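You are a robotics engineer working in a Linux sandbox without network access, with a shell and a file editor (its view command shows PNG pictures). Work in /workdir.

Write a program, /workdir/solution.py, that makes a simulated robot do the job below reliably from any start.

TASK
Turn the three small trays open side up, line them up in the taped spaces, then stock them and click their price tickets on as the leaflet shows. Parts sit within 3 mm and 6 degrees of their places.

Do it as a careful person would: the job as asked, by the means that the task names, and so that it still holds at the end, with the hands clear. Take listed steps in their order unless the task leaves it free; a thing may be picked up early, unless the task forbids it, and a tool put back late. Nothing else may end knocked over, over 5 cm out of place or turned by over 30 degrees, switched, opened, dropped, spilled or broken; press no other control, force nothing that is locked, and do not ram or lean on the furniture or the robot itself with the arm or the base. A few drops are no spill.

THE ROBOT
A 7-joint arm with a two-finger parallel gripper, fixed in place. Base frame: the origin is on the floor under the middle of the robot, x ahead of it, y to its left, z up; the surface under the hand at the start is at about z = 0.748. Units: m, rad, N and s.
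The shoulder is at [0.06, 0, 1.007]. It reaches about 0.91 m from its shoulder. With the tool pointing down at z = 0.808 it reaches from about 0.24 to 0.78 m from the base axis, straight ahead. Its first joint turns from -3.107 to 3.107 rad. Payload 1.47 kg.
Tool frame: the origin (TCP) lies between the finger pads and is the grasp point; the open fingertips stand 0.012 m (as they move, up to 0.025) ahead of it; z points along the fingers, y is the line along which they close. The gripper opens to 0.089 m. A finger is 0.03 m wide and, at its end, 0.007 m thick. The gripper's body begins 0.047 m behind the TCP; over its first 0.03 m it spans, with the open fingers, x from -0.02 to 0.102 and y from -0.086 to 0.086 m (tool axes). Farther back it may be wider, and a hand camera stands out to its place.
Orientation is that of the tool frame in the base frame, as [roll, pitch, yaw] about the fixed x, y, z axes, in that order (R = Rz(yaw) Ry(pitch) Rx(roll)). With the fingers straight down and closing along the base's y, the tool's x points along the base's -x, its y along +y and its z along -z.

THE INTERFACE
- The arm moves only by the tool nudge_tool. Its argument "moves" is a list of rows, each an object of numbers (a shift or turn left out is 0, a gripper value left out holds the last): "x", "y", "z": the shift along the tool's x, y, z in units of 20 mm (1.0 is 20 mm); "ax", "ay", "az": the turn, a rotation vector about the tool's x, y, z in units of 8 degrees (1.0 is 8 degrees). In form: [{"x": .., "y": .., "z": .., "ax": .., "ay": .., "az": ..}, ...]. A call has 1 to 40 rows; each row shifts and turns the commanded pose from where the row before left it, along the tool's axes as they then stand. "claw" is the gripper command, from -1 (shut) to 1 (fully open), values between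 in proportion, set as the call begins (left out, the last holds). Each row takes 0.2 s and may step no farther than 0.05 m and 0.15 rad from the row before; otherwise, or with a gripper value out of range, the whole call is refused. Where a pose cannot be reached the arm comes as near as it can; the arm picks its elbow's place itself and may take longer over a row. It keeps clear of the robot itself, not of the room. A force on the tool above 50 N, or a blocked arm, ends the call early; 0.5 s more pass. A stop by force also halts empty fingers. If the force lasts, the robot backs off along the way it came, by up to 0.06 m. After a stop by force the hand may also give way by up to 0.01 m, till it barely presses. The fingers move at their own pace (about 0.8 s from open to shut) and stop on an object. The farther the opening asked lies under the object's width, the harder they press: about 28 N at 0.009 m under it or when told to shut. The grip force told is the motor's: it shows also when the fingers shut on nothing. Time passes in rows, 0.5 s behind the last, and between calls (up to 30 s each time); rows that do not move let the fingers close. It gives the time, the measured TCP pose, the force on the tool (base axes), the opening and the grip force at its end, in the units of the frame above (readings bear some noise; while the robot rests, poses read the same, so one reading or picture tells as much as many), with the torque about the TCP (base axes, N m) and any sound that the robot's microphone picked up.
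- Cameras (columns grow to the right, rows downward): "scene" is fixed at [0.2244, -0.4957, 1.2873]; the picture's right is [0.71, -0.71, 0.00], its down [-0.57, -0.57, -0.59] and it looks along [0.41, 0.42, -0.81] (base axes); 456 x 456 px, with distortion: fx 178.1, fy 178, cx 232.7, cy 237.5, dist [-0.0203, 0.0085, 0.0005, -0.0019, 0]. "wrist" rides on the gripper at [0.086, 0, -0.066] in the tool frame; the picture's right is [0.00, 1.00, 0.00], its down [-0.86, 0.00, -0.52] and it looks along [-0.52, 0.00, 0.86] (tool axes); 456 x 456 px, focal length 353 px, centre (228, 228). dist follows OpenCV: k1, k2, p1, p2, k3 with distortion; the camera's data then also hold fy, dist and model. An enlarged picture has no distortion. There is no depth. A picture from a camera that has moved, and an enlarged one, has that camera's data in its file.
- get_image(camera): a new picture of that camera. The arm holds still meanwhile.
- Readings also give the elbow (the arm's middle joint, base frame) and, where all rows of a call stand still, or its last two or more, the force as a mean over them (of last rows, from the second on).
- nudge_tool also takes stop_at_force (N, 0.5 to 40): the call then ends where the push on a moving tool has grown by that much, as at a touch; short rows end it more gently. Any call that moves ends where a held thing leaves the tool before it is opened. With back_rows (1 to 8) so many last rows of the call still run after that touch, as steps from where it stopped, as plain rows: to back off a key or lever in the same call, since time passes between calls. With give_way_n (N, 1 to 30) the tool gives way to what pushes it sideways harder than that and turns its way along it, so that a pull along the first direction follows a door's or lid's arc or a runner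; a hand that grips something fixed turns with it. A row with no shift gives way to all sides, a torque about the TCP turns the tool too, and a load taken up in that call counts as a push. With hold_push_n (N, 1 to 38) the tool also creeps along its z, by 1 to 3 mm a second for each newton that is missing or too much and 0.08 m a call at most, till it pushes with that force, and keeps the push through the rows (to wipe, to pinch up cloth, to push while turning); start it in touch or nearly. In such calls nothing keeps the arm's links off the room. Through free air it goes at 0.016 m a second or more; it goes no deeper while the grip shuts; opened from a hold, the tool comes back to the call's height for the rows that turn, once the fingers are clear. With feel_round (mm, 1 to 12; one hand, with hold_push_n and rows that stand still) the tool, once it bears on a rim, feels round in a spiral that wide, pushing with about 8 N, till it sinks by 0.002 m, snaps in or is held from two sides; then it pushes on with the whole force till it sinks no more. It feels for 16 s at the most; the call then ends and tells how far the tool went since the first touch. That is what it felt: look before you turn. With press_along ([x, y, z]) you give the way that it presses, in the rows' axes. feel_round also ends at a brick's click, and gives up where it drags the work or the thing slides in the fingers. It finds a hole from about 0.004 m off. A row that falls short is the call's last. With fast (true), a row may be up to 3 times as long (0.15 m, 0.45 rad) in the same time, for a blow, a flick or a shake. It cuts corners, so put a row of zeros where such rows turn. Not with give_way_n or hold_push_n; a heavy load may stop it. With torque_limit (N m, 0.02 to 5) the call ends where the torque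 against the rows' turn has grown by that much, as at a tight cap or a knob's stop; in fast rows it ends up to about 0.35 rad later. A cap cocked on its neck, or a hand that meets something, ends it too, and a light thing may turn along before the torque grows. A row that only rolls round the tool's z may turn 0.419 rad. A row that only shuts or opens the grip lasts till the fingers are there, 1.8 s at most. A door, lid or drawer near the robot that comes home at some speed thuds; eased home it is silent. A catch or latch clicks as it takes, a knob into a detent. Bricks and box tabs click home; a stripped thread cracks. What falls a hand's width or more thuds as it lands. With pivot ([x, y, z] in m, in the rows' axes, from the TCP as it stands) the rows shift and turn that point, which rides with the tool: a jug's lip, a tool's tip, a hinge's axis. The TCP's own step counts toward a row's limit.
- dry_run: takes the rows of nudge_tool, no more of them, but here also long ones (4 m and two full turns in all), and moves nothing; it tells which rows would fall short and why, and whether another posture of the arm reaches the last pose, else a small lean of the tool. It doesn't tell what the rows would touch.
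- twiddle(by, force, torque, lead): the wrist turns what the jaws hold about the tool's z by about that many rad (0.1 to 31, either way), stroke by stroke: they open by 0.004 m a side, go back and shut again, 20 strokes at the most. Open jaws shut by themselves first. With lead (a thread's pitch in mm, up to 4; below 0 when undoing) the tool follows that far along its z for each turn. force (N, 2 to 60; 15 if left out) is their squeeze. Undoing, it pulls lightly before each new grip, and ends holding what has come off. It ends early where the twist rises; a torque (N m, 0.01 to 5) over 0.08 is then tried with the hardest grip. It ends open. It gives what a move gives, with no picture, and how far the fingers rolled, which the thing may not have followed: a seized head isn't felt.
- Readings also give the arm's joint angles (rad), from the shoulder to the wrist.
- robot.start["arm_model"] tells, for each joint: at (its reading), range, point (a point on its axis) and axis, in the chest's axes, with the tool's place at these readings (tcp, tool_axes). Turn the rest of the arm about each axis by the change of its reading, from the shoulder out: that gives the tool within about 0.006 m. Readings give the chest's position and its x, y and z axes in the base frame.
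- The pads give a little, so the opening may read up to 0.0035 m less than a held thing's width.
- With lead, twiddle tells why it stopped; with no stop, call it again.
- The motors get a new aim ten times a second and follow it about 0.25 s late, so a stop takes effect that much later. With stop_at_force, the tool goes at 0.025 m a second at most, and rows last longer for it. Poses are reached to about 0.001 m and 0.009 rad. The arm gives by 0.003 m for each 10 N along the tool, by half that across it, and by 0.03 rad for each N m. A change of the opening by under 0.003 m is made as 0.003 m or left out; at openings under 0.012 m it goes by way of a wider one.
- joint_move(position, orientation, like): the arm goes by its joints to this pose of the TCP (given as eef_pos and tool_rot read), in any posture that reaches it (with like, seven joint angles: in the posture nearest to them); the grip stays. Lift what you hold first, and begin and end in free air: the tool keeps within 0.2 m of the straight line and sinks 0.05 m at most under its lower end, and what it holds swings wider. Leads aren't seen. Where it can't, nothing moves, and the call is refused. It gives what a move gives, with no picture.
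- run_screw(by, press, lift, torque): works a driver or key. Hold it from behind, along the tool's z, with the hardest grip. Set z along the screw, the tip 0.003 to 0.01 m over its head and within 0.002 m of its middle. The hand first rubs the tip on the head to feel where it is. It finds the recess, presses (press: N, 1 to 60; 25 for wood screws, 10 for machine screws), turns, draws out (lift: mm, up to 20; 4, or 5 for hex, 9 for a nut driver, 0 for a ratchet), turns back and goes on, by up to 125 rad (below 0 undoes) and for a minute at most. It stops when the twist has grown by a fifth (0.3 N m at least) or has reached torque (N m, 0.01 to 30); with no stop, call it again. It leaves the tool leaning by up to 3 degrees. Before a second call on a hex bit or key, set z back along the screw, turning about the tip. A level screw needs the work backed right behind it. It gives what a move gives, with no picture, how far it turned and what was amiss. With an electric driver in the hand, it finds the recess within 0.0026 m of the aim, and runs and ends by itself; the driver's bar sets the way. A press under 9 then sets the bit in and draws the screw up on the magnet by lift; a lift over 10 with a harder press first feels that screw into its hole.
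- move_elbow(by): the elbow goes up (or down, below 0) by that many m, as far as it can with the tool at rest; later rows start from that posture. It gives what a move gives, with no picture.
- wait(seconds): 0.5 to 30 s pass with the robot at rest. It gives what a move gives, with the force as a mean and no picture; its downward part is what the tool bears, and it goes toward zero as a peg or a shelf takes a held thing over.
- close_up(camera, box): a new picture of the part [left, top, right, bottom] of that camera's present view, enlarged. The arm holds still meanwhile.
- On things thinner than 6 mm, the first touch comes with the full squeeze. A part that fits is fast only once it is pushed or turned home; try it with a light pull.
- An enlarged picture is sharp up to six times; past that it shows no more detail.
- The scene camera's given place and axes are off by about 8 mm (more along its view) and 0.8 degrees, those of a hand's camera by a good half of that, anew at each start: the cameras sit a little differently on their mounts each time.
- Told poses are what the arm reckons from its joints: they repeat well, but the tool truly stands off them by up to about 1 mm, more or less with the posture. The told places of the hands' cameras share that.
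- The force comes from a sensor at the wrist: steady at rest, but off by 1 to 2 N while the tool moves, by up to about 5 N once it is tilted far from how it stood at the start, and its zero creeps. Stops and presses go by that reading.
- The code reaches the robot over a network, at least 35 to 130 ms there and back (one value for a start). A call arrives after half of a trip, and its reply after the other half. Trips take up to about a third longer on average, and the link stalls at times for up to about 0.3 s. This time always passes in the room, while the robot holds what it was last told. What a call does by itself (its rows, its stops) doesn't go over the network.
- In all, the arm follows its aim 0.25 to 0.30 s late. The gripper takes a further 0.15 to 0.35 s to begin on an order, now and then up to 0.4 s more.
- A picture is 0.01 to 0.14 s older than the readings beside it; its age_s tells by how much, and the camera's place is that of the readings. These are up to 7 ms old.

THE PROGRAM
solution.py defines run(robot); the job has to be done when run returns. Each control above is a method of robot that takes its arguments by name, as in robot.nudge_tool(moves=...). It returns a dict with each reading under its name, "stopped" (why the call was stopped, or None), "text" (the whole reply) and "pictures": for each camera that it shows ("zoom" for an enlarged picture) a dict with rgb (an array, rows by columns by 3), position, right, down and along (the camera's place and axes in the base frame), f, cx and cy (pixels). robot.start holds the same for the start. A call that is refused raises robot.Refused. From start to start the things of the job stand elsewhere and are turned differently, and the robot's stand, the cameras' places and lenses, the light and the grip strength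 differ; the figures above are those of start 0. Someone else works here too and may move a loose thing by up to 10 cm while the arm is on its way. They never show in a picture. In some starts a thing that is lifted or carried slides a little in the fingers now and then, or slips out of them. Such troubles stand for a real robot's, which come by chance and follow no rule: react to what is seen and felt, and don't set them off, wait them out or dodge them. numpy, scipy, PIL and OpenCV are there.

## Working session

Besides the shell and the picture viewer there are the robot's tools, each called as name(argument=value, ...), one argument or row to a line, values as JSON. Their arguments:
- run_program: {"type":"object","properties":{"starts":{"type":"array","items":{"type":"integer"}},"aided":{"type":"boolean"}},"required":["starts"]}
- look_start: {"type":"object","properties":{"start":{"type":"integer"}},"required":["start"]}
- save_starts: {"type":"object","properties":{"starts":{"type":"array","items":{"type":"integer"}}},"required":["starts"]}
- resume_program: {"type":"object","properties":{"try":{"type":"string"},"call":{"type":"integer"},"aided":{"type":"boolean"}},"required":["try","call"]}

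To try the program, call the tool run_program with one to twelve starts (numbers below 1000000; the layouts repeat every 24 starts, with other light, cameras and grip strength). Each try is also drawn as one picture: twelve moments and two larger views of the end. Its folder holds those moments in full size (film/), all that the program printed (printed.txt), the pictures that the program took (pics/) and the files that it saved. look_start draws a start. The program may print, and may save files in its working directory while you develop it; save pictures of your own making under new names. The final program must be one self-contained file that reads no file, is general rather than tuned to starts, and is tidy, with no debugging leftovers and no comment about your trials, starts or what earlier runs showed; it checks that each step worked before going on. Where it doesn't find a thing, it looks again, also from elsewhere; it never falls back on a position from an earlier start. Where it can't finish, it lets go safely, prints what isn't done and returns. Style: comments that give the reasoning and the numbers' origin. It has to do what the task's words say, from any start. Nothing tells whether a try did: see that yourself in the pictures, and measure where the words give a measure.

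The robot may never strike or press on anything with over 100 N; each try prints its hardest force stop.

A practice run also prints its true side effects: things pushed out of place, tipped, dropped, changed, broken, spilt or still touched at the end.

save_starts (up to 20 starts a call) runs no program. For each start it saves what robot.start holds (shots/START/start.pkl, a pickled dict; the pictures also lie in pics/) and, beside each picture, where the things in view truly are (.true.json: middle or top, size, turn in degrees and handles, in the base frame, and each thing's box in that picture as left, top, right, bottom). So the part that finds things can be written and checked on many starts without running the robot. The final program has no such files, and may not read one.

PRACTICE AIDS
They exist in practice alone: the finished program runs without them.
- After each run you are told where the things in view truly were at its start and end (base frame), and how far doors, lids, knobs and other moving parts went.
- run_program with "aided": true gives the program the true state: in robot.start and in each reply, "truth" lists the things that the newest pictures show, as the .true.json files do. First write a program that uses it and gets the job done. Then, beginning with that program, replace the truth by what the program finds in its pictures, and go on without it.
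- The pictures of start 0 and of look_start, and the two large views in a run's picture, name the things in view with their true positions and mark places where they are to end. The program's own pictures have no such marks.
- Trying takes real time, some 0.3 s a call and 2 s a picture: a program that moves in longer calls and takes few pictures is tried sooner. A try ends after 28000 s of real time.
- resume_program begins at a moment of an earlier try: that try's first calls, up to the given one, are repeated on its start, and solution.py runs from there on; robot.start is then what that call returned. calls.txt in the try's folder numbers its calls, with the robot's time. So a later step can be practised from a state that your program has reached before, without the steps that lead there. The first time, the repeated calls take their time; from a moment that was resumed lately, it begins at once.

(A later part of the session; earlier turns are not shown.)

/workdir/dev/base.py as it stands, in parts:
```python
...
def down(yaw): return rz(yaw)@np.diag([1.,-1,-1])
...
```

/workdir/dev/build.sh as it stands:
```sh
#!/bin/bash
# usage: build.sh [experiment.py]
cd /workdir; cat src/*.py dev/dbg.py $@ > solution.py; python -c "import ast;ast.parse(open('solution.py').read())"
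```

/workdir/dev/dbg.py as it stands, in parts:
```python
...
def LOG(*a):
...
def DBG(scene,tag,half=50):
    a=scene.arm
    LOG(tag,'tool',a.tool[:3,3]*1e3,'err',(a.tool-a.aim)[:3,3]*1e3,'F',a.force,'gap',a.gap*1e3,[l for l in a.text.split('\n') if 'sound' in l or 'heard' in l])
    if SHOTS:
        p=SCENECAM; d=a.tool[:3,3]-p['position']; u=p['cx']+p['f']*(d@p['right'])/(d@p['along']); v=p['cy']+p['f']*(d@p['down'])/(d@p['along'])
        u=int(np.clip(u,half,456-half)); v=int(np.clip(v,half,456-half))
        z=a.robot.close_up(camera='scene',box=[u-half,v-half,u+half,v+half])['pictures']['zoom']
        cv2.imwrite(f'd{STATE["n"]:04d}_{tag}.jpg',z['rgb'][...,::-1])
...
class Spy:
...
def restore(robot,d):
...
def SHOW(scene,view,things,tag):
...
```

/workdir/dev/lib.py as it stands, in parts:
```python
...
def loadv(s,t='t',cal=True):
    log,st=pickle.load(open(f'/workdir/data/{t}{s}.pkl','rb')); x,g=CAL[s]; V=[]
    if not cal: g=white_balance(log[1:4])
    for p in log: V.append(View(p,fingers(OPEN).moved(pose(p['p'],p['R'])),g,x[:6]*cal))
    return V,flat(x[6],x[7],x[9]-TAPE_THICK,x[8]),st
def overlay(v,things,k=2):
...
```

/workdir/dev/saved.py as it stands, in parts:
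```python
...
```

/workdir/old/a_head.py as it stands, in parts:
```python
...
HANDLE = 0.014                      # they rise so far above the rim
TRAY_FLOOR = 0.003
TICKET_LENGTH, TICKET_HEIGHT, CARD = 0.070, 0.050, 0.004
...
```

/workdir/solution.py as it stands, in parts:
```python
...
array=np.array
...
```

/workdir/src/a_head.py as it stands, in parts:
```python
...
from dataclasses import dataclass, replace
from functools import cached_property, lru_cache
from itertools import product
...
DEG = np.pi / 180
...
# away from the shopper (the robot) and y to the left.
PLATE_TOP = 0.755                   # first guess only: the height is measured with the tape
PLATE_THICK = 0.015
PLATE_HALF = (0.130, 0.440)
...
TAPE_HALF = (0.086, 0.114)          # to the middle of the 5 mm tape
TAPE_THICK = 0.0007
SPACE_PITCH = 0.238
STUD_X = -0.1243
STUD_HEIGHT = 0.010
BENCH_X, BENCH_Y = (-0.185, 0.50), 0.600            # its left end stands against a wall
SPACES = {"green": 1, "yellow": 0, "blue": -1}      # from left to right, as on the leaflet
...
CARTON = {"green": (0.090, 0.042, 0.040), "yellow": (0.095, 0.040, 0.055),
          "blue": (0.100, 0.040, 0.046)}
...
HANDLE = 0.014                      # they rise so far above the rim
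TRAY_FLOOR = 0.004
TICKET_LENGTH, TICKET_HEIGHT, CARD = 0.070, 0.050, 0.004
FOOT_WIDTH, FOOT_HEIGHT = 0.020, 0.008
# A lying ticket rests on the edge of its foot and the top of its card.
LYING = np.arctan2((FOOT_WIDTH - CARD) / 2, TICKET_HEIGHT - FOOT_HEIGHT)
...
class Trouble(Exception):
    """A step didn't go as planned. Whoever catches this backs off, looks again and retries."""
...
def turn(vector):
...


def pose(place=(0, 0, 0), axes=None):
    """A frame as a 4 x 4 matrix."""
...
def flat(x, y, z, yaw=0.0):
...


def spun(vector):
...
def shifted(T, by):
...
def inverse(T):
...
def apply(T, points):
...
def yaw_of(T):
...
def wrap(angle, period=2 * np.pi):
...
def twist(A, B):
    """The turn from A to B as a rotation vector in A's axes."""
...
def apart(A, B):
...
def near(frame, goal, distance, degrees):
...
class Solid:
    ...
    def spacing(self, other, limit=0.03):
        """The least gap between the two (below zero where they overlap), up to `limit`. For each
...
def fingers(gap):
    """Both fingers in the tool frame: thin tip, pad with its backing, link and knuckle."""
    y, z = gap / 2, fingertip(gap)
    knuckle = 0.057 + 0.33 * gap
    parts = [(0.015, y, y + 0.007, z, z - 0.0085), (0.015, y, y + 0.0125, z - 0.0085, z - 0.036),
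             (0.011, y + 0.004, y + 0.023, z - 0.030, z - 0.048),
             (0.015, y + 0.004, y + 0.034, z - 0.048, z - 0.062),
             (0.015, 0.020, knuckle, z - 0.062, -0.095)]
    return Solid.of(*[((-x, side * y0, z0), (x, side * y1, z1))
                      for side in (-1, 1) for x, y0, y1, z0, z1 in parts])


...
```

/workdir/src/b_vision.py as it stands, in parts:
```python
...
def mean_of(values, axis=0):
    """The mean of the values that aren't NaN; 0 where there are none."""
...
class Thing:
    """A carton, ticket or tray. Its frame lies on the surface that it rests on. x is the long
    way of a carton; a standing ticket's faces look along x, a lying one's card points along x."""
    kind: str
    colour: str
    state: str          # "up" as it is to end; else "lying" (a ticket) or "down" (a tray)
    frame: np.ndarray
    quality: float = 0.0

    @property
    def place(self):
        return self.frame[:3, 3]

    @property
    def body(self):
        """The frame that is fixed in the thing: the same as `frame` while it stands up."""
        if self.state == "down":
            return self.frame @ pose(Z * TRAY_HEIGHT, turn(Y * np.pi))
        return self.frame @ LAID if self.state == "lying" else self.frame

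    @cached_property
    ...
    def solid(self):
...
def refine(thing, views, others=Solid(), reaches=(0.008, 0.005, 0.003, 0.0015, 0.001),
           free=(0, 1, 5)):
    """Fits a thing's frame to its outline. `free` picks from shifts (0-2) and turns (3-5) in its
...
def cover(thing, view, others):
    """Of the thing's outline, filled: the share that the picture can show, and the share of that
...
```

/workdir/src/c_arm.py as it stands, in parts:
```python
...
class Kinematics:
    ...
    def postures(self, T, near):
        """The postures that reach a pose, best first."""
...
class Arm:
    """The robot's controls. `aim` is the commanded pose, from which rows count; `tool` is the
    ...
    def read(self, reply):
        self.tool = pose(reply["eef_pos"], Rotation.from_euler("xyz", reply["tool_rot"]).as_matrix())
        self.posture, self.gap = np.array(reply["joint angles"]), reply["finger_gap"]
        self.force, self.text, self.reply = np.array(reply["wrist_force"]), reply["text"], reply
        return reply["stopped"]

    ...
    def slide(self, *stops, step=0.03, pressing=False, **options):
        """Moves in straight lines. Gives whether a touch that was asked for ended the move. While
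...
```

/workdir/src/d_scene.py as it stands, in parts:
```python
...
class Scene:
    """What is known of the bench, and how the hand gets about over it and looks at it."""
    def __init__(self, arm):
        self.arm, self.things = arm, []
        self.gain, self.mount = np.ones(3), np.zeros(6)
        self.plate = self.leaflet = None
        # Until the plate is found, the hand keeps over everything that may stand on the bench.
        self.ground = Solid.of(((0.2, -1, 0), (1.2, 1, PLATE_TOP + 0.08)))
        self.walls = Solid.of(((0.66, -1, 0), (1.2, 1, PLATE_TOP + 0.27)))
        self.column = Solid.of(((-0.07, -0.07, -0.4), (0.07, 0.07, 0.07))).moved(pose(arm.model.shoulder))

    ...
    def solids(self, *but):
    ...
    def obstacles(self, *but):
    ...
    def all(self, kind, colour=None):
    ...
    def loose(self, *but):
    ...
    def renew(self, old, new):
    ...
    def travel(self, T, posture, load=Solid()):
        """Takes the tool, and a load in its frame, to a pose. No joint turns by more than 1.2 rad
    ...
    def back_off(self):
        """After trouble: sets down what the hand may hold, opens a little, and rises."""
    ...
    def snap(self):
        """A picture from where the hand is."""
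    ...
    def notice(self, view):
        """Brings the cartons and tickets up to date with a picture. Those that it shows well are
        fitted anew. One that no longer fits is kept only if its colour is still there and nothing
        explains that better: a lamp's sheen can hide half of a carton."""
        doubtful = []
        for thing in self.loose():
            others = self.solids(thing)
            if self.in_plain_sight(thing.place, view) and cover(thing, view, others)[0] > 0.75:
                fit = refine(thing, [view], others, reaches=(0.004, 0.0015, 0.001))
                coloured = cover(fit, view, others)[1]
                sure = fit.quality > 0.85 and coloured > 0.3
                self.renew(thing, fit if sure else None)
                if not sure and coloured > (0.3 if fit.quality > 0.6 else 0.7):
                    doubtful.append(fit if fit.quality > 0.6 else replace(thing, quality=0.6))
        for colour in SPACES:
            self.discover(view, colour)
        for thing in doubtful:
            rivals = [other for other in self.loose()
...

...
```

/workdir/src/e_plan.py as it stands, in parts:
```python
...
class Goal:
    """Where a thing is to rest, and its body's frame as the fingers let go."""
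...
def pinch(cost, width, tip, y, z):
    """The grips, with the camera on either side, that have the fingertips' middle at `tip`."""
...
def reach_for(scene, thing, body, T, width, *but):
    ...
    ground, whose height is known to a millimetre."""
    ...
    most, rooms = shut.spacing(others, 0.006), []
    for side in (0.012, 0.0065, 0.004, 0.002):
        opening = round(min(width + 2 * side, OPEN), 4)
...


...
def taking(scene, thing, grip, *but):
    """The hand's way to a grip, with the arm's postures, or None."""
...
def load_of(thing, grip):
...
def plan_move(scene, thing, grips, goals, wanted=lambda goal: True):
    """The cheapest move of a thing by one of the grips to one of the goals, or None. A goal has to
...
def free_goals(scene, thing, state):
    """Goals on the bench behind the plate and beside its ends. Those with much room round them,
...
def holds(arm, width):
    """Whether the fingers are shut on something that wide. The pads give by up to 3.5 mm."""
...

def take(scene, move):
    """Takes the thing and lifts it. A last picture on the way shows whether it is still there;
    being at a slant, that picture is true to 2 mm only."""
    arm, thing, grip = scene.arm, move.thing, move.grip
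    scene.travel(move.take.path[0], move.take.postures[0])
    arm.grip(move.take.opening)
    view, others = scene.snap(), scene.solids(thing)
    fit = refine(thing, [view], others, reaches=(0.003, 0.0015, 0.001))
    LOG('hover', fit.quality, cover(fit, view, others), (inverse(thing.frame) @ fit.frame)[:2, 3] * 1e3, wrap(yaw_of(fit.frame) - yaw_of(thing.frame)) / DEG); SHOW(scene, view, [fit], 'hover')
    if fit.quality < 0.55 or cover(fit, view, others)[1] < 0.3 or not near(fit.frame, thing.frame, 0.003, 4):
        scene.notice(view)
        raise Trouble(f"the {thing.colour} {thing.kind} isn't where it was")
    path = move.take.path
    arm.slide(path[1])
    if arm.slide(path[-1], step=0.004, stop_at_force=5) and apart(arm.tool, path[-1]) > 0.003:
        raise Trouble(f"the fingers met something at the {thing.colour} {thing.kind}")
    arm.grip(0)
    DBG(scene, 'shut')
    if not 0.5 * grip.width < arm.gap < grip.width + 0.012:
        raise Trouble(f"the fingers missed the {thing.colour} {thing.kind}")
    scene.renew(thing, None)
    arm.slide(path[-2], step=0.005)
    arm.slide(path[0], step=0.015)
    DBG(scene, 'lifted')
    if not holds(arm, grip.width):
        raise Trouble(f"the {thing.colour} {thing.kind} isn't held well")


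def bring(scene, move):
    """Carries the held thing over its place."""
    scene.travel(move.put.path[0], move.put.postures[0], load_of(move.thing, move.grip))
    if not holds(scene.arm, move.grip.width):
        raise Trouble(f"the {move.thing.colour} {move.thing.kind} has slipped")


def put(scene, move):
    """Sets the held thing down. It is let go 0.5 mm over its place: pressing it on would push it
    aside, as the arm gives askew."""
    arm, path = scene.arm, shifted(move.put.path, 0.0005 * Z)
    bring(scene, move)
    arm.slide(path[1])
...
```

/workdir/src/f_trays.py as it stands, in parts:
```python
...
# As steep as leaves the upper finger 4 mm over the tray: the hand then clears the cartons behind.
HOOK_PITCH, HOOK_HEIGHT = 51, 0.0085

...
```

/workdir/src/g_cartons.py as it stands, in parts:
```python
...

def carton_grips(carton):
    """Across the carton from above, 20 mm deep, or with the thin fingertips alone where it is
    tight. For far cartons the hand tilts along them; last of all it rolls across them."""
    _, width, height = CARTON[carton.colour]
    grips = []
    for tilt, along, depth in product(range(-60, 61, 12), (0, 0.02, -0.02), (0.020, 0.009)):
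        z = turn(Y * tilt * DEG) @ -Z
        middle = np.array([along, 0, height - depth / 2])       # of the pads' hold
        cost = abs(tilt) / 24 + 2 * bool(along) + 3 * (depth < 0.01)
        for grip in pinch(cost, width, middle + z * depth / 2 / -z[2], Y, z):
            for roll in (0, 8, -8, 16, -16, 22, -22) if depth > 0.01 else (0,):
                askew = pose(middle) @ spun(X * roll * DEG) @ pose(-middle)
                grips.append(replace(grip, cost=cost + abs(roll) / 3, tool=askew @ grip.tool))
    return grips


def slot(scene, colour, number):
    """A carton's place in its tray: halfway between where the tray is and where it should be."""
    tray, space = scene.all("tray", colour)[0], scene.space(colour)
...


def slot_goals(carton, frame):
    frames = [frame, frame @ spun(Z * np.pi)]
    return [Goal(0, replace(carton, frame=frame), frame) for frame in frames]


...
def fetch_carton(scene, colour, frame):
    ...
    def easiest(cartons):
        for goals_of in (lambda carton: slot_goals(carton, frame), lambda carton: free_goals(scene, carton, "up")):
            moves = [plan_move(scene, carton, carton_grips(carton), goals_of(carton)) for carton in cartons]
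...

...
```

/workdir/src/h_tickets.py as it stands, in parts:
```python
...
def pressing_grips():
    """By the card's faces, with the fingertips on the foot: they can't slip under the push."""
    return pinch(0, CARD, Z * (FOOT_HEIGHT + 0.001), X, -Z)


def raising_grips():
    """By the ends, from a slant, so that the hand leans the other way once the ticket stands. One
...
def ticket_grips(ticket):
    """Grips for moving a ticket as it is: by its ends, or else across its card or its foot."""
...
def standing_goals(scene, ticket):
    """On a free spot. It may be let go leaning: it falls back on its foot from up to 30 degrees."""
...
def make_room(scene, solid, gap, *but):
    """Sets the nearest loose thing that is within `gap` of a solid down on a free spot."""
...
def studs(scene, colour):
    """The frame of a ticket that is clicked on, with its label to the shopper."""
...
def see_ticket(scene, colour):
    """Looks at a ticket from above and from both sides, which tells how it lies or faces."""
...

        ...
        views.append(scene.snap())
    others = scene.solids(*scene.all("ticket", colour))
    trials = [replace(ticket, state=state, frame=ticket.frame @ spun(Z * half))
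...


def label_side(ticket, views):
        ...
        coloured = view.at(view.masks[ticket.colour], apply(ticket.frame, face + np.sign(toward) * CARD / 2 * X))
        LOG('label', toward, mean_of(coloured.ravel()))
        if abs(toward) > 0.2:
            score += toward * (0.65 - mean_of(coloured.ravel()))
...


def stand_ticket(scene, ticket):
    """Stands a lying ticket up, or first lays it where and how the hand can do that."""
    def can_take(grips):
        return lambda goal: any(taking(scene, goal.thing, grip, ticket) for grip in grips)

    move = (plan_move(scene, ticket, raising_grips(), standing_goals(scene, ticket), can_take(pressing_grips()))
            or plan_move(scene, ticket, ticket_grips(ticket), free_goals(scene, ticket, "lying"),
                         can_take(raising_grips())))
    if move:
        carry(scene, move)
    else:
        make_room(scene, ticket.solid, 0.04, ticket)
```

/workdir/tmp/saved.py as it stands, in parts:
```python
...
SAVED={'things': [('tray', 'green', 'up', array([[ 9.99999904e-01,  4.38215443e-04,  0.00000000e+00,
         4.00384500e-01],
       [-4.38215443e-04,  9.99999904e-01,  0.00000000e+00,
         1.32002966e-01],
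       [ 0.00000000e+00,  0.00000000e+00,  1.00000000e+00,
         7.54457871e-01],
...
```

```bash
cd /workdir && python - <<'E'
def sub(p,*pairs):
    s=open(p).read()
    for a,b in zip(pairs[::2],pairs[1::2]):
        assert s.count(a)==1,(p,a,s.count(a))
        s=s.replace(a,b)
    open(p,'w').write(s)
open('dev/ed.py','w').write('''def sub(p,*pairs):
    p='/workdir/src/'+p if '/' not in p else p
    s=open(p).read()
    for a,b in zip(pairs[::2],pairs[1::2]):
        assert s.count(a)==1,(p,a,s.count(a))
        s=s.replace(a,b)
    open(p,'w').write(s)
def cut(p,a,b,new):
    p='/workdir/src/'+p if '/' not in p else p
    s=open(p).read(); i=s.index(a); j=s.index(b,i) if b else len(s)
    open(p,'w').write(s[:i]+new+s[j:])
''')
exec(open('dev/ed.py').read())
sub('a_head.py','PLATE_TOP = 0.755 ','PLATE_TOP = 0.756 ','PLATE_THICK = 0.015','PLATE_THICK = 0.016','TAPE_THICK = 0.0007\n','','TRAY_FLOOR = 0.004','TRAY_FLOOR = 0.003',
 '0.070, 0.050, 0.004','0.070, 0.049, 0.004','0.020, 0.008\n','0.020, 0.009\n','BENCH_X, BENCH_Y = (-0.185,','BENCH_X, BENCH_Y = (-0.190,',
 '''    """Both fingers in the tool frame: thin tip, pad with its backing, link and knuckle."""''','''    """Both fingers in the tool frame: pad, the rib on its back (felt out on an edge), link and
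    knuckle."""''',
 '''    parts = [(0.015, y, y + 0.007, z, z - 0.0085), (0.015, y, y + 0.0125, z - 0.0085, z - 0.036),
             (0.011, y + 0.004, y + 0.023, z - 0.030, z - 0.048),''','''    parts = [(0.015, y, y + 0.007, z, z - 0.036), (0.007, y, y + 0.0145, z - 0.008, z - 0.036),
             (0.011, y + 0.004, y + 0.023, z - 0.034, z - 0.048),''')
s=open('src/b_vision.py').read().replace('TAPE_THICK','0.0'); open('src/b_vision.py','w').write(s)
sub('f_trays.py','HOOK_PITCH, HOOK_HEIGHT = 51, 0.0085','HOOK_PITCH, HOOK_HEIGHT = 51, 0.0078')
sub('c_arm.py','self.force, self.text, self.reply = np.array(reply["wrist_force"]), reply["text"], reply','self.force, self.heard = np.array(reply["wrist_force"]), reply.get("heard")')
sub('d_scene.py','''            others = self.solids(thing)
            if self.in_plain''','''            others = self.obstacles(thing)
            if self.in_plain''')
cut('e_plan.py','def take(scene, move):',None,'''def take(scene, move):
    """Shuts the fingers on the thing. A last picture on the way shows whether it is still there;
    being at a slant, that picture is true to 3 mm only."""
    arm, thing, path = scene.arm, move.thing, move.take.path
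    scene.travel(path[0], move.take.postures[0])
    arm.grip(move.take.opening)
    view, others = scene.snap(), scene.obstacles(thing)
    fit = refine(thing, [view], others, reaches=(0.003, 0.0015, 0.001))
    share, coloured = cover(fit, view, others)
    LOG('hover', fit.quality, share, coloured, (inverse(thing.frame) @ fit.frame)[:2, 3] * 1e3, wrap(yaw_of(fit.frame) - yaw_of(thing.frame)) / DEG); SHOW(scene, view, [fit], 'hover')
    if share > 0.3 and (fit.quality < 0.45 or coloured < 0.25 or not near(fit.frame, thing.frame, 0.004, 5)):
        scene.notice(view)
        raise Trouble(f"the {thing} isn't where it was")
    arm.slide(path[1])
    if arm.slide(path[-1], step=0.004, stop_at_force=5) and apart(arm.tool, path[-1]) > 0.003:
        raise Trouble(f"the fingers met something at the {thing}")
    arm.grip(0)
    DBG(scene, 'shut')
    if not 0.5 * move.grip.width < arm.gap < move.grip.width + 0.012:
        raise Trouble(f"the fingers missed the {thing}")
    scene.renew(thing, None)


def bring(scene, move):
    """Lifts the held thing and carries it over its place."""
    arm = scene.arm
    arm.slide(move.take.path[-2], step=0.005)
    arm.slide(move.take.path[0], step=0.015)
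    DBG(scene, 'lifted')
    if holds(arm, move.grip.width):
        scene.travel(move.put.path[0], move.put.postures[0], load_of(move.thing, move.grip))
    if not holds(arm, move.grip.width):
        raise Trouble(f"the {move.thing} has slipped")


def let_go(scene, move):
    arm = scene.arm
    DBG(scene, 'put')
    arm.grip(move.put.opening)
    scene.renew(None, move.goal.thing)
    arm.slide(move.put.path[-2], step=0.006)
    arm.slide(move.put.path[0], step=0.02)


def put(scene, move):
    """Sets the held thing down. It is let go 0.5 mm over its place: pressing it on would push it
    aside, as the arm gives askew."""
    arm, path = scene.arm, shifted(move.put.path, 0.0005 * Z)
    arm.slide(path[1])
    if arm.slide(path[-2], step=0.005, stop_at_force=5) or (
            arm.slide(path[-1], step=0.002, stop_at_force=3) and apart(arm.tool, path[-1]) > 0.012):
        raise Trouble(f"the {move.thing} met something over its place")
    let_go(scene, move)


def carry(scene, move, finish=put):
    """Makes a move. If it fails with the thing still in the hand, that goes back where it was.
    For a small correction the thing is raised by just 2 mm."""
    arm, start, end = scene.arm, move.take.path[-1], move.put.path[-1]
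    LOG('MOVE', move.thing.kind, move.thing.colour, move.thing.state, '->', move.goal.thing.state, 'cost', move.cost, 'grip', move.grip.cost, 'tilt', np.arccos(-move.take.path[-1][2, 2]) / DEG, np.arccos(-move.put.path[-1][2, 2]) / DEG, 'open', move.take.opening * 1e3, move.put.opening * 1e3, 'rooms', move.take.cost, move.put.cost, 'from', apply(inverse(scene.plate), move.thing.place) * 1e3, 'to', apply(inverse(scene.plate), move.goal.thing.place) * 1e3)
    take(scene, move)
    if finish is put and apart(start, end) < 0.012 and np.linalg.norm(twist(start, end)) < 15 * DEG:
        arm.slide(shifted(start, 0.002 * Z), shifted(end, 0.002 * Z), shifted(end, 0.0005 * Z), step=0.002)
        return let_go(scene, move)
    try:
        bring(scene, move)
        finish(scene, move)
    except Trouble:
        if arm.opening == 0 and holds(arm, move.grip.width):
            arm.slide(shifted(arm.tool, Z * max(0.005, move.put.path[0][2, 3] - arm.tool[2, 3])), step=0.01)
            scene.travel(move.take.path[0], move.take.postures[0], load_of(move.thing, move.grip))
            put(scene, replace(move, goal=Goal(0, move.thing, move.thing.body), put=move.take))
        raise


''')
sub('b_vision.py','''    quality: float = 0.0

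''','''    quality: float = 0.0

    def __str__(self):
        return f"{self.colour} {self.kind}"

''')
sub('e_plan.py','for side in (0.012, 0.0065, 0.004, 0.002):','for side in (0.012, 0.0065, 0.004, 0.0018):')
cut('g_cartons.py','def carton_grips','def slot(','''def carton_grips(carton):
    """Across the carton from above, 20 mm deep, or 6.5 mm deep, with the thin fingertips alone,
    where it is tight. For far cartons the hand tilts along them; last of all it rolls across."""
    _, width, height = CARTON[carton.colour]
    grips = []
    for tilt, along, deep in product(range(-60, 61, 12), (0, 0.02, -0.02), (True, False)):
        z = turn(Y * tilt * DEG) @ -Z
        depth = 0.020 if deep else 0.008 * -z[2] - 0.007 * abs(z[0]) - 0.0015     # the rib stays out
        middle = np.array([along, 0, height - depth / 2])       # of the pads' hold
        cost = abs(tilt) / 24 + 2 * bool(along) + 4 * (not deep)
        for grip in pinch(cost, width, middle + z * depth / 2 / -z[2], Y, z) if depth > 0 else []:
            for roll in (0, 8, -8, 16, -16, 22, -22) if deep else (0,):
                askew = pose(middle) @ spun(X * roll * DEG) @ pose(-middle)
                grips.append(replace(grip, cost=cost + abs(roll) / 3, tool=askew @ grip.tool))
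    return grips


''')
sub('g_cartons.py','''def slot_goals(carton, frame):
    frames = [frame, frame @ spun(Z * np.pi)]
    return [Goal(0, replace(carton, frame=frame), frame) for frame in frames]
''','''def slot_goals(carton, frame, asides=(0,)):
    """The place, either way round. Set down a little aside, a carton needs a second move."""
    frames = [(2.5 * bool(aside), frame @ flat(0, aside, 0, yaw)) for aside in asides for yaw in (0, np.pi)]
    return [Goal(cost, replace(carton, frame=frame), frame) for cost, frame in frames]
''','lambda carton: slot_goals(carton, frame), lambda','lambda carton: slot_goals(carton, frame, (0, 0.004, -0.004)), lambda')
sub('h_tickets.py','FOOT_HEIGHT + 0.001), X, -Z)','FOOT_HEIGHT + 0.0008), X, -Z)','others = scene.solids(*scene.all("ticket", colour))','others = scene.obstacles(*scene.all("ticket", colour))',
'''    LOG('label', toward, mean_of(coloured.ravel()))
    ''','')
cut('h_tickets.py','def stand_ticket',None,'''def stand_ticket(scene, ticket):
    """Stands a ticket where it can be taken by its faces. If one move can't do that, it is first
    laid where and how the hand can stand it up."""
    def can_take(grips):
        return lambda goal: any(taking(scene, goal.thing, grip, ticket) for grip in grips)

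    if ticket.state == "up":
        move = plan_move(scene, ticket, ticket_grips(ticket), free_goals(scene, ticket, "up"),
                         can_take(pressing_grips()))
    else:
        move = (plan_move(scene, ticket, raising_grips(), standing_goals(scene, ticket),
                          can_take(pressing_grips()))
                or plan_move(scene, ticket, ticket_grips(ticket), free_goals(scene, ticket, "lying"),
                             can_take(raising_grips())))
    if move:
        carry(scene, move)
    else:
        make_room(scene, ticket.solid, 0.04, ticket)


def find_studs(arm, seat):
    """Lowers the held ticket until its holes are on the studs, where it sinks to a millimetre over
    its seat. The studs' chamfers take up 1.5 mm; it is less sure along the card than across."""
    for along, across in ((0, 0), (2, 0), (-2, 0), (0, 2), (0, -2), (4, 0), (-4, 0)):
        aim = seat @ pose((along / 1000, across / 1000, 0))
        arm.slide(shifted(arm.tool, 0.001 * Z) if along or across else arm.aim,
                  shifted(aim, (STUD_HEIGHT + 0.003) * Z), step=0.005)
        arm.slide(aim, step=0.002, stop_at_force=6)
        LOG('probe', along, across, (arm.tool - seat)[:3, 3] * 1e3, arm.force)
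        if (arm.tool - seat)[2, 3] < 0.005:
            return
    raise Trouble("the ticket's holes don't find the studs")


def click(scene, move):
    """Presses the held ticket on its studs, which takes about 22 N, and tries it with a pull."""
    arm = scene.arm
    free = arm.force
    find_studs(arm, move.put.path[-1])
    arm.aim = arm.tool
    for _ in range(12):
        # Each millimetre adds 2.7 N. The arm gives askew, so the aim yields to the side force.
        arm.slide(shifted(arm.aim, (arm.force - free) * (1.2e-4, 1.2e-4, 0) - 0.002 * Z), pressing=True)
        LOG('press', (arm.tool - move.put.path[-1])[:3, 3] * 1e3, arm.force, arm.heard)
        if arm.heard or (arm.force - free)[2] > 33:
            break
    arm.slide(shifted(arm.aim, -0.001 * Z), pressing=True)
    seated = arm.tool
    arm.slide(seated, shifted(seated, 0.002 * Z), step=0.005, pressing=True)
    LOG('pull', (seated - move.put.path[-1])[:3, 3] * 1e3, (arm.tool - seated)[:3, 3] * 1e3, arm.force, arm.heard)
    if (arm.tool - seated)[2, 3] > 0.001:
        raise Trouble(f"the {move.thing} hasn't clicked on")
    arm.slide(seated)
    let_go(scene, move)
    scene.clicked.add(move.thing.colour)


def fit_ticket(scene, colour):
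    seat = studs(scene, colour)
    for _ in range(7):
        ticket = see_ticket(scene, colour)
        if (colour in scene.clicked and ticket.state == "up" and near(ticket.frame, seat, 0.003, 3)
                and ticket.frame[:3, 0] @ seat[:3, 0] > 0):
            return
        scene.clicked.discard(colour)
        seated = replace(ticket, state="up", frame=seat)
        if any(thing.solid.spacing(seated.solid) < 0.02 for thing in scene.loose(ticket)):
            make_room(scene, seated.solid, 0.02, ticket)
            continue
        move = ticket.state == "up" and plan_move(scene, ticket, pressing_grips(), [Goal(0, seated, seat)])
        if move:
            carry(scene, move, click)
        else:
            stand_ticket(scene, ticket)
    raise Trouble(f"the {colour} ticket doesn't come on its studs")


''')
sub('d_scene.py','''        self.plate = self.leaflet = None
''','''        self.plate = self.leaflet = None
        self.clicked = set()        # the colours of the tickets that have held against a pull
''')
open('src/z_run.py','w').write('''# ------------------------------------------------------------------------------------- the job

TRIES = 6


def steps(scene):
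    """The job's steps in their order: what each is to do, and the function that does it. The outer
    trays make room first, and the middle one is turned first."""
    listed = [("find the plate", scene.get_bearings), ("look over the bench", scene.survey)]
    for words, step, colours in (
            ("slide the tray for the {} cartons to where it is turned", stage_tray, ("green", "blue", "yellow")),
            ("turn the tray for the {} cartons", turn_tray, ("yellow", "green", "blue")),
            ("line up the tray for the {} cartons", line_up_tray, SPACES),
            ("stock the {} cartons", stock_tray, SPACES),
            ("click the {} ticket on", fit_ticket, SPACES),
            ("check the {} cartons and their tray", stock_tray, SPACES)):
        listed += [(words.format(colour), partial(step, scene, colour)) for colour in colours]
    return listed


def attempt(scene, words, step):
    for _ in range(TRIES):
        try:
            LOG('STEP', words)
            step()
            return True
        except Trouble as trouble:
            print(f"Trying to {words}: {trouble}.")
            scene.back_off()
    return False


def run(robot):
    scene = Scene(Arm(robot))
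    left = steps(scene)
    while left and attempt(scene, *left[0]):
        left.pop(0)
    print("Not done: " + "; ".join(words for words, _ in left) + "." if left else "All done.")
''')
sub('a_head.py','cached_property, lru_cache','cached_property, lru_cache, partial')
sub('/workdir/dev/dbg.py',''',[l for l in a.text.split('\\n') if 'sound' in l or 'heard' in l]''','')
E
cat >> dev/dbg.py <<'E'
_run=run
def run(robot): _run(Spy(robot))
def go_on(robot,d,first,clicked=()):
    scene=restore(robot,d); scene.clicked=set(clicked); left=steps(scene)
    while not left[0][0].startswith(first): left.pop(0)
    while left and attempt(scene,*left[0]): left.pop(0)
    print('LEFT',[w for w,_ in left])
E
sed -i 's/-TAPE_THICK//' dev/lib.py; cat dev/q8.py dev/q9.py
```

```text
exec(open('dev/lib.py').read())
for s in eval(sys.argv[1]):
    sc=loaded(s); t0=time.time()
    for c in SPACES: sc.renew(sc.all('tray',c)[0],Thing('tray',c,'up',sc.space(c)))
    out=[]
    for c in SPACES:
        loose=sc.all('carton',c)
        for k in (0,1,-1):
            moves=[plan_move(sc,t,carton_grips(t),slot_goals(t,slot(sc,c,k))) for t in loose]
            moves=[m for m in moves if m]
            if not moves: out.append(f'{c[0]}:NONE r={[round(float(np.hypot(t.place[0]-.06,t.place[1])),3) for t in loose]}'); continue
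            m=min(moves,key=lambda m:m.cost); loose.remove(m.thing); sc.renew(m.thing,m.goal.thing)
            roll=np.arcsin(abs(m.take.path[-1][2,1]))/DEG
            out.append(f'{c[0]}:{m.grip.cost:.1f}/{m.take.cost:.1f}/{m.put.cost:.1f}'+(f'/R{roll:.0f}' if roll>1 else ''))
    print(s,' '.join(out),round(time.time()-t0,1),flush=True)
exec(open('dev/lib.py').read())
for s in eval(sys.argv[1]):
    sc=loaded(s); t0=time.time()
    for c in SPACES:
        sc.renew(sc.all('tray',c)[0],Thing('tray',c,'up',sc.space(c)))
        for t,k in zip(sc.all('carton',c),SLOTS): sc.renew(t,replace(t,frame=slot(sc,c,k)))
    out=[]
    def d(m): return f'{m.grip.cost:.1f}/{m.take.cost:.1f}/{m.put.cost:.1f}/g{m.goal.cost:.1f} w{m.grip.width*1e3:.0f} t{np.arccos(-m.take.path[-1][2,2])/DEG:.0f}>{np.arccos(-m.put.path[-1][2,2])/DEG:.0f}'
    for t in sc.all('ticket'):
        o=t.colour[0]+':'; ok2=lambda goal: any(taking(sc,goal.thing,g) for g in pressing_grips())
        sc.renew(t,None)
        if t.state=='lying':
            m=plan_move(sc,t,raising_grips(),standing_goals(sc,t),ok2)
            if not m:
                def ok(goal):
                    return any(taking(sc,goal.thing,g) for g in raising_grips())
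                sc.renew(t,None)
                m=plan_move(sc,t,ticket_grips(t),free_goals(sc,t,'lying'),ok)
                if not m: out.append(o+'NONE'); continue
                o+='move '+d(m)+' '; t=m.goal.thing
                m=plan_move(sc,t,raising_grips(),standing_goals(sc,t),ok2)
                if not m: out.append(o+'NORAISE'); continue
            o+='raise '+d(m); t=m.goal.thing
        f=sc.space(t.colour)@flat(STUD_X,0,0,np.pi)
        m=plan_move(sc,t,pressing_grips(),[Goal(0,replace(t,frame=f),f)])
        o+=f' click {m.cost:.1f}' if m else ' NOCLICK'
        if m: sc.renew(t,m.goal.thing)
        out.append(o)
    print(s,' | '.join(out),round(time.time()-t0,1),flush=True)
```

```bash
cd /workdir && sed -i 's/slot_goals(t,slot(sc,c,k))/slot_goals(t,slot(sc,c,k),(0,0.004,-0.004))/; s/{m.put.cost:.1f}.+/{m.put.cost:.1f}'"'"'+("w" if m.goal.cost else "")+(f"\/R{roll:.0f}" if roll>1 else ""))/' dev/q8.py; python - <<'E'
s=open('/workdir/dev/q8.py').read().split('\n')
for i,l in enumerate(s):
    if 'm.grip.cost' in l: s[i]="            out.append(f'{c[0]}:{m.grip.cost:.1f}/{m.take.cost:.1f}/{m.put.cost:.1f}'+('w' if m.goal.cost else '')+(f'/R{roll:.0f}' if roll>1 else ''))"
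open('/workdir/dev/q8.py','w').write('\n'.join(s))
E
cat > dev/x5.py <<'E'
def run(robot):
    d=SAVED; d['plate'][2,3]+=0.0013
    things=[]
    for k,c,s,f,q in d['things']:
        f[2,3]+=0.0013 if f[2,3]>0.75 else 0.0003
        things.append((k,c,s,f,q))
    d['things']=things
    go_on(robot,d,'stock the green')
E
python dev/saved.py runs/030_start0/n0543.pkl && dev/build.sh tmp/saved.py dev/x5.py; (python dev/q8.py "range(0,20,2)" > tmp/o1.txt 2>&1 &) ; python dev/q8.py "range(1,20,2)" > tmp/o2.txt 2>&1; sleep 20; cat tmp/o1.txt tmp/o2.txt
```

```text
resume 030_start0 542
0 g:0.0/0.3/0.1 g:4.0/1.6/2.4 g:4.0/0.3/2.4 y:0.0/0.3/0.1 y:0.0/0.3/2.3 y:1.5/0.3/2.7 b:0.0/0.3/0.1 b:0.0/0.4/2.3 b:0.5/0.4/2.3 7.6
2 g:0.0/0.2/0.1 g:4.0/0.2/2.4 g:NONE r=[0.762] y:0.0/0.2/0.1 y:0.0/0.2/2.3 y:0.0/0.1/2.4 b:0.0/0.2/0.2 b:0.0/0.2/2.3 b:5.3/0.2/2.3/R16 6.8
4 g:0.0/0.2/0.1 g:4.0/0.3/2.3 g:4.0/0.3/2.4 y:0.0/0.3/0.1 y:0.0/0.3/2.3 y:0.0/0.3/2.3 b:0.0/0.3/0.2 b:1.0/0.5/2.4 b:3.7/0.3/2.3/R8 7.5
6 g:0.0/0.2/0.1 g:4.0/0.3/2.3 g:4.0/0.3/2.3 y:0.0/0.3/0.1 y:0.0/0.3/2.3 y:0.0/0.3/2.2 b:0.0/0.2/0.2 b:0.0/0.3/2.3 b:0.5/0.2/2.4 7.4
8 g:0.0/0.3/0.1 g:4.0/0.7/2.3 g:4.0/0.3/2.3 y:0.0/0.3/0.1 y:0.0/2.4/2.2 y:0.0/0.3/2.2 b:0.0/0.3/0.2 b:0.0/1.0/2.4 b:1.0/0.2/2.4 8.5
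10 g:0.0/0.3/0.1 g:4.0/0.5/2.3 g:4.0/0.3/2.3 y:0.0/0.3/0.1 y:0.0/0.3/2.3 y:1.0/0.5/2.3 b:0.0/0.3/0.1 b:0.0/0.3/2.3 b:0.5/0.4/2.4 8.0
12 g:0.0/0.3/0.1 g:4.0/0.5/2.3 g:4.0/0.3/2.3 y:0.0/0.3/0.1 y:0.0/0.2/2.3 y:0.0/0.2/2.4 b:0.0/0.4/0.2 b:0.0/0.4/2.3 b:0.5/0.4/2.4 7.5
14 g:0.0/0.3/0.1 g:4.0/0.3/2.4 g:4.0/0.3/2.3 y:0.0/0.3/0.1 y:0.0/0.3/2.3 y:7.3/0.3/2.3/R22 b:0.0/0.3/0.2 b:0.0/0.5/2.3 b:2.5/0.4/2.3 8.0
16 g:0.0/0.2/0.1 g:4.0/0.3/2.3 g:4.0/0.3/2.3 y:0.0/0.2/0.1 y:0.0/0.3/2.2 y:0.0/0.3/2.3 b:0.5/0.2/0.2 b:1.0/0.5/2.4 b:NONE r=[0.872] 6.9
18 g:0.0/0.2/0.1 g:4.0/0.2/2.3 g:4.0/0.2/2.4 y:0.0/0.2/0.1 y:0.0/1.2/2.3 y:0.0/0.2/2.3 b:0.0/0.2/0.1 b:0.5/0.2/2.4 b:5.8/0.2/2.3/R16 5.9
1 g:0.0/0.3/0.1 g:4.0/0.3/2.3 g:4.0/0.3/2.3 y:0.0/0.3/0.1 y:0.0/0.3/2.3 y:0.0/0.3/2.3 b:0.0/0.2/0.1 b:0.0/0.3/2.3 b:0.5/0.3/2.4 7.3
3 g:0.0/0.5/0.2 g:4.0/0.8/2.3 g:4.0/0.3/2.3 y:0.0/0.3/0.1 y:0.0/0.3/2.2 y:0.0/0.3/2.3 b:0.0/0.2/0.2 b:0.0/0.3/2.3 b:0.5/0.3/2.3 6.8
5 g:0.0/0.3/0.1 g:4.0/0.3/2.4 g:4.0/0.3/2.3 y:0.0/0.3/0.1 y:0.0/0.3/2.3 y:0.0/0.3/2.3 b:0.0/0.2/0.1 b:0.0/0.3/2.3 b:0.0/0.3/2.3 7.3
7 g:0.5/0.4/0.1 g:4.0/0.3/2.3 g:4.0/0.2/2.3 y:0.0/0.2/0.1 y:0.0/0.2/2.3 y:0.0/0.2/2.3 b:0.0/0.1/0.2 b:0.0/0.1/2.3 b:0.5/0.1/2.3 7.0
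9 g:0.0/0.3/0.1 g:4.0/0.3/2.3 g:4.0/0.3/2.3 y:0.0/0.3/0.1 y:0.0/0.3/2.3 y:0.0/0.2/2.3 b:0.0/0.3/0.1 b:0.0/0.2/2.3 b:1.0/0.3/2.4 7.5
11 g:0.0/1.3/0.1 g:4.0/1.3/2.3 g:4.0/2.5/2.3 y:0.0/0.3/0.1 y:0.0/0.3/2.3 y:0.0/0.3/2.3 b:0.0/0.3/0.2 b:1.0/0.2/2.4 b:1.0/0.2/2.3 6.2
13 g:0.0/0.3/0.1 g:4.0/0.3/2.3 g:4.0/1.3/2.3 y:0.0/0.3/0.1 y:0.0/0.3/2.3 y:1.0/0.3/2.3 b:0.0/0.3/0.2 b:0.0/0.3/2.4 b:2.5/0.3/2.3 7.3
15 g:0.0/0.1/0.1 g:4.0/0.3/2.3 g:4.0/0.3/2.3 y:0.0/0.2/0.1 y:0.0/0.3/2.3 y:3.2/0.3/2.3/R8 b:0.0/0.2/0.2 b:0.0/0.2/2.4 b:0.5/0.2/2.3 8.1
17 g:0.0/1.4/0.1 g:4.0/1.5/2.3 g:4.0/0.2/2.3 y:0.0/0.2/0.1 y:0.0/0.1/2.3 y:3.2/0.2/2.4/R8 b:0.0/0.2/0.2 b:0.0/0.2/2.3 b:0.5/0.2/2.3 7.4
19 g:0.0/0.2/0.1 g:4.0/0.2/2.3 g:4.0/0.2/2.4 y:0.0/0.2/0.1 y:0.0/0.2/2.3 y:0.0/0.2/2.3 b:0.0/0.1/0.1 b:0.0/0.3/2.3 b:0.5/0.2/2.3 6.1
```

resume_program(
  try="030_start0",
  call=542,
)

```text
start 0: the program ran to its end; ended at 1232 s after 285 calls; force stops 0; side effects: none; picture: runs/039_start0/film.png
truly, at the start (base frame, m): 
truly, at the end (base frame, m): small basket tray middle [0.401, 0.132, 0.786], turned -90.0 degrees; small basket tray middle [0.4, -0.106, 0.786], turned -90.0 degrees; small basket tray middle [0.4, -0.342, 0.786], turned -90.0 degrees; scrub pad pack middle [0.4, -0.106, 0.786], turned 0.0 degrees; scrub pad pack middle [0.4, -0.163, 0.786], turned -180.0 degrees; laundry bar pack middle [0.4, -0.401, 0.782], turned 180.0 degrees; laundry bar pack middle [0.399, -0.284, 0.782], turned -180.0 degrees; laundry bar pack middle [0.399, -0.343, 0.782], turned 0.0 degrees; price ticket middle [0.275, 0.133, 0.781], turned -90.0 degrees; price ticket middle [0.275, -0.105, 0.781], turned -90.0 degrees; price ticket middle [0.275, -0.343, 0.781], turned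 -90.0 degrees
 up cost 3.31 grip 1.38 tilt 28.0 59.31 open 88.7 88.7 rooms 0.23 0.24 from [ 168.7 -120.2  -16. ] to [ 170. -120.  -16.]
[762 t1144 cpu10] hover 0.74 1.0 0.95 [-1.7 -0.1] -0.03
[765 t1151 cpu10] shut tool [ 568.5 -226.   764.6] err [ 0.5 -0.4  0. ] F [-0.1 -0.1 -0.4] gap 70.0
[768 t1154 cpu10] lifted tool [ 568.6 -225.9  850.1] err [ 0.6 -0.3  0.5] F [-0.1  0.1 -0.8] gap 70.0
[774 t1164 cpu10] put tool [ 575.5 -215.9  767.4] err [ 0.1 -0.6 -0.1] F [-0.3  0.5  0. ] gap 70.0
[787 t1181 cpu10] ticket blue up [0.8885017421602788, 0.329073482428115, 0.26517571884984026] [ 169.2 -120.7  -16. ] -119.87 [ 0.  -0.3]
[787 t1181 cpu10] MOVE ticket blue up -> up cost 2.23 grip 0 tilt 0.0 0.0 open 28.0 28.0 rooms 1.14 1.1 from [ 169.2 -120.7  -16. ] to [-124.3 -238.     0. ]
[790 t1185 cpu10] hover 0.99 1.0 0.93 [0.1 0.2] 0.02
[793 t1192 cpu10] shut tool [ 568.7 -226.3  774. ] err [ 0.  -0.1 -0.1] F [ 0.3 -0.5  0.5] gap 4.0
[796 t1195 cpu10] lifted tool [ 568.9 -226.8  859.2] err [ 0.2 -0.6  0.1] F [ 0.4 -0.3  0.1] gap 4.0
[800 t1204 cpu10] probe 0 0 [-0.1  0.1  1.2] [-0.5  0.6  3.1]
[801 t1205 cpu10] press [-0.  -0.   1.1] [-1.5  2.2  7.5] None
[802 t1206 cpu10] press [-0.  -0.   1.1] [-2.6  4.1 12.4] None
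[803 t1206 cpu10] press [-0. -0.  1.] [-2.5  4.7 16.1] None
[804 t1207 cpu10] press [ 0.1 -0.   1. ] [-3.7  6.4 20.8] None
[805 t1208 cpu10] SOUND ['snap']
[805 t1208 cpu10] press [-0.6  0.6 -0.2] [-5.5  6.2 24.2] snap
[807 t1210 cpu10] pull [-0.6  0.6 -0.2] [ 0.  -0.1  0. ] [ 0.3 -0.3  0.7] None
[808 t1211 cpu10] put tool [ 274.5 -342.9  789.9] err [ 0.  -0.1  0. ] F [-0.3  0.7  3.1] gap 4.0
[820 t1225 cpu11] ticket blue up [0.9652777777777778, 0.5527156549520766, 0.47101449275362317] [-124.7 -237.6    0. ] -179.84 [-0.4 -0.2]
[820 t1225 cpu11] STEP check the green cartons and their tray
[822 t1227 cpu11] seen green up [ 0.8 -0.9] -0.11 0.93
[822 t1227 cpu11] stock green [(array([ 0.4, -0.2]), 0.1, 1.0), (array([-0.1,  0.1]), 0.1, 0.97), (array([-0.3,  0.3]), 0.0, 0.99)]
[822 t1227 cpu11] STEP check the yellow cartons and their tray
[825 t1230 cpu11] seen yellow up [ 0.4 -1.4] 0.07 0.94
[825 t1230 cpu11] stock yellow [(array([-0.4, -0.3]), 0.2, 1.0), (array([ 0.3, -0.2]), 0.1, 1.0), (array([-0.1,  0.3]), 0.4, 0.96)]
[825 t1230 cpu11] STEP check the blue cartons and their tray
[827 t1232 cpu11] seen blue up [-0.   1.2] 0.13 1.0
[827 t1232 cpu11] stock blue [(array([-1.1, -0.5]), 0.2, 1.0), (array([-1. , -0.6]), 0.0, 0.99), (array([-0.3,  0.1]), 0.1, 0.99)]
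LEFT []
```

```bash
cd /workdir && grep -n slot_goals dev/q8.py; grep -v "^\[.*\(shut\|lifted\|put tool\|press\|hover\)" runs/039_start0/printed.txt | cut -c1-220 | head -50; cat > dev/x6.py <<'E'
def run(robot):
    arm=Arm(Spy(robot)); arm.opening=0; T=arm.tool
    for h in range(1,14):
        arm.slide(shifted(T,Z*h*1e-3),pressing=True); LOG(h,(arm.tool-T)[:3,3]*1e3,arm.force,arm.heard)
E
dev/build.sh dev/x6.py
```

```text
9:            moves=[plan_move(sc,t,carton_grips(t),slot_goals(t,slot(sc,c,k),(0,0.004,-0.004))) for t in loose]
[542 t0 cpu0] STEP stock the green cartons
[545 t844 cpu0] seen green up [ 0.7 -0.8] -0.09 0.93
[545 t844 cpu0] stock green [(array([ 0.5, -0.1]), 0.2, 1.0), (array([ 1.7, -0.7]), 0.5, 0.97), (array([-0.4,  0.4]), 0.1, 0.99)]
[545 t844 cpu1] MOVE carton green up -> up cost 8.55 grip 4.0 tilt 0.0 0.0 open 55.0 55.0 rooms 2.32 2.23 from [  2.1 294.8   3. ] to [  0.4 295.6   3. ]
[560 t864 cpu1] seen green up [ 0.9 -0.9] -0.13 0.93
[560 t864 cpu1] stock green [(array([ 0.6, -0.2]), 0.1, 1.0), (array([-0., -0.]), 0.1, 0.98), (array([-0.2,  0.3]), 0.1, 0.98)]
[560 t864 cpu1] STEP stock the yellow cartons
[563 t868 cpu1] seen yellow up [-0.  -1.5] -0.02 0.9
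[563 t868 cpu1] stock yellow [(array([-0.6, -0.1]), 0.2, 1.0), (array([ 0.1, -0. ]), 0.2, 1.0), (array([-0.2,  0.7]), 0.4, 0.96)]
[563 t868 cpu1] STEP stock the blue cartons
[565 t869 cpu2] seen blue up [0.2 0.8] 0.12 1.0
[565 t869 cpu2] stock blue [(array([-1. , -0.5]), 0.2, 1.0), (array([-0.9, -0.5]), 0.1, 0.97), (array([-0.3,  0. ]), 0.0, 0.99)]
[565 t869 cpu2] STEP click the green ticket on
[572 t878 cpu2] ticket green up [0.8982456140350877, 0.329073482428115, 0.40894568690095845] [-111.5 -510.3  -16. ] 0.29 [-0.   0.2]
[572 t878 cpu2] MOVE ticket green up -> up cost 2.95 grip 0 tilt 0.0 0.0 open 28.0 28.0 rooms 1.2 1.75 from [-111.5 -510.3  -16. ] to [-124.3  238.     0. ]
[587 t903 cpu2] probe 0 0 [ 0.1 -0.1  5.7] [ 0.  -0.3 -0.2]
[589 t906 cpu2] probe 2 0 [0.4 1.3 5.8] [ 0.  -0.6  0.1]
[591 t909 cpu2] probe -2 0 [ 0.5 -0.7  6.9] [0.1 1.6 1.3]
[593 t912 cpu2] probe 0 2 [ 1.7 -0.5  7.3] [-0.4 -0.5  0. ]
[595 t915 cpu2] probe 0 -2 [-0.9  0.8  1.7] [ 2.8 -0.4  2.4]
[599 t918 cpu2] SOUND ['snap']
[601 t920 cpu2] pull [-0.3  0.9  0.4] [0. 0. 0.] [ 2.3  1.9 -0.2] None
[614 t935 cpu3] ticket green up [0.9198606271777003, 0.3333333333333333, 0.42142857142857143] [-124.7  238.2    0. ] 179.88 [-0.2 -0.3]
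[614 t935 cpu3] STEP click the yellow ticket on
[621 t943 cpu3] ticket yellow lying [0.4070175438596491, 0.9628252788104089, 0.5795454545454546] [ 143.6 -303.9  -16. ] 3.66 [0.  0.2]
[621 t943 cpu3] MOVE ticket yellow lying -> lying cost 1.46 grip 0.52 tilt 15.0 15.0 open 88.7 88.7 rooms 0.25 0.07 from [ 143.6 -303.9  -16. ] to [ 170. -120.  -16.]
[647 t980 cpu4] ticket yellow lying [0.3776223776223776, 0.9936102236421726, 0.5659163987138264] [ 169.3 -120.2  -16. ] 30.07 [-0.1  0.1]
[647 t980 cpu5] MOVE ticket yellow lying -> up cost 3.36 grip 1.38 tilt 28.0 59.31 open 88.7 88.7 rooms 0.29 0.24 from [ 169.3 -120.2  -16. ] to [ 170. -120.  -16.]
[676 t1024 cpu5] ticket yellow up [0.8771929824561403, 0.28525641025641024, 0.2715654952076677] [ 169.  -120.5  -16. ] -119.9 [0.1 0. ]
[676 t1024 cpu5] MOVE ticket yellow up -> up cost 2.89 grip 0 tilt 0.0 0.0 open 28.0 28.0 rooms 1.14 1.76 from [ 169.  -120.5  -16. ] to [-124.3   -0.     0. ]
[689 t1046 cpu5] probe 0 0 [-0.1  0.2  5.3] [ 0.2 -0.4 -0.1]
[691 t1049 cpu5] probe 2 0 [ 0.5 -2.7  7.9] [ 0.1 -0.4  1. ]
[693 t1052 cpu5] probe -2 0 [0.5 1.3 5.9] [-0.1 -1.   0.2]
[695 t1056 cpu5] probe 0 2 [-0.9  1.   3.8] [ 2.4 -1.5  0. ]
[701 t1061 cpu5] SOUND ['snap']
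[703 t1063 cpu5] pull [-0.3  0.8  0.7] [0. 0. 0.] [ 7.3 -0.9 -7.3] None
[715 t1078 cpu5] REFUSED [-0.7 -0.8 -0.3  2.8  0.2  1.4 -1.5] [-1.1 -0.6 -0.4  2.7  0.4  1.4 -2.6]
[717 t1080 cpu5] REFUSED [-0.7 -0.8 -0.8  2.8  0.1  1.3 -2.3] [-1.1 -0.6 -0.5  2.8  0.4  1.4 -2.6]
[723 t1089 cpu6] ticket yellow up [1.0, 0.38263665594855306, 0.3554817275747508] [-125.1    0.4    0. ] -179.86 [ 0.1 -0. ]
[723 t1089 cpu6] STEP click the blue ticket on
[730 t1098 cpu6] ticket blue lying [0.38515901060070673, 0.9967948717948718, 0.6741214057507987] [ 268.3 -267.6  -16. ] -60.53 [-0.  -0.2]
[730 t1098 cpu9] MOVE ticket blue lying -> lying cost 5.81 grip 2.92 tilt 15.0 15.0 open 78.0 88.7 rooms 2.2 0.1 from [ 268.3 -267.6  -16. ] to [ 170. -120.  -16.]
[757 t1136 cpu9] ticket blue lying [0.3611111111111111, 0.9615384615384616, 0.6389776357827476] [ 168.7 -120.2  -16. ] -30.03 [ 0.1 -0.3]
[757 t1136 cpu10] MOVE ticket blue lying -> up cost 3.31 grip 1.38 tilt 28.0 59.31 open 88.7 88.7 rooms 0.23 0.24 from [ 168.7 -120.2  -16. ] to [ 170. -120.  -16.]
[787 t1181 cpu10] ticket blue up [0.8885017421602788, 0.329073482428115, 0.26517571884984026] [ 169.2 -120.7  -16. ] -119.87 [ 0.  -0.3]
[787 t1181 cpu10] MOVE ticket blue up -> up cost 2.23 grip 0 tilt 0.0 0.0 open 28.0 28.0 rooms 1.14 1.1 from [ 169.2 -120.7  -16. ] to [-124.3 -238.     0. ]
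[800 t1204 cpu10] probe 0 0 [-0.1  0.1  1.2] [-0.5  0.6  3.1]
[805 t1208 cpu10] SOUND ['snap']
[807 t1210 cpu10] pull [-0.6  0.6 -0.2] [ 0.  -0.1  0. ] [ 0.3 -0.3  0.7] None
[820 t1225 cpu11] ticket blue up [0.9652777777777778, 0.5527156549520766, 0.47101449275362317] [-124.7 -237.6    0. ] -179.84 [-0.4 -0.2]
```

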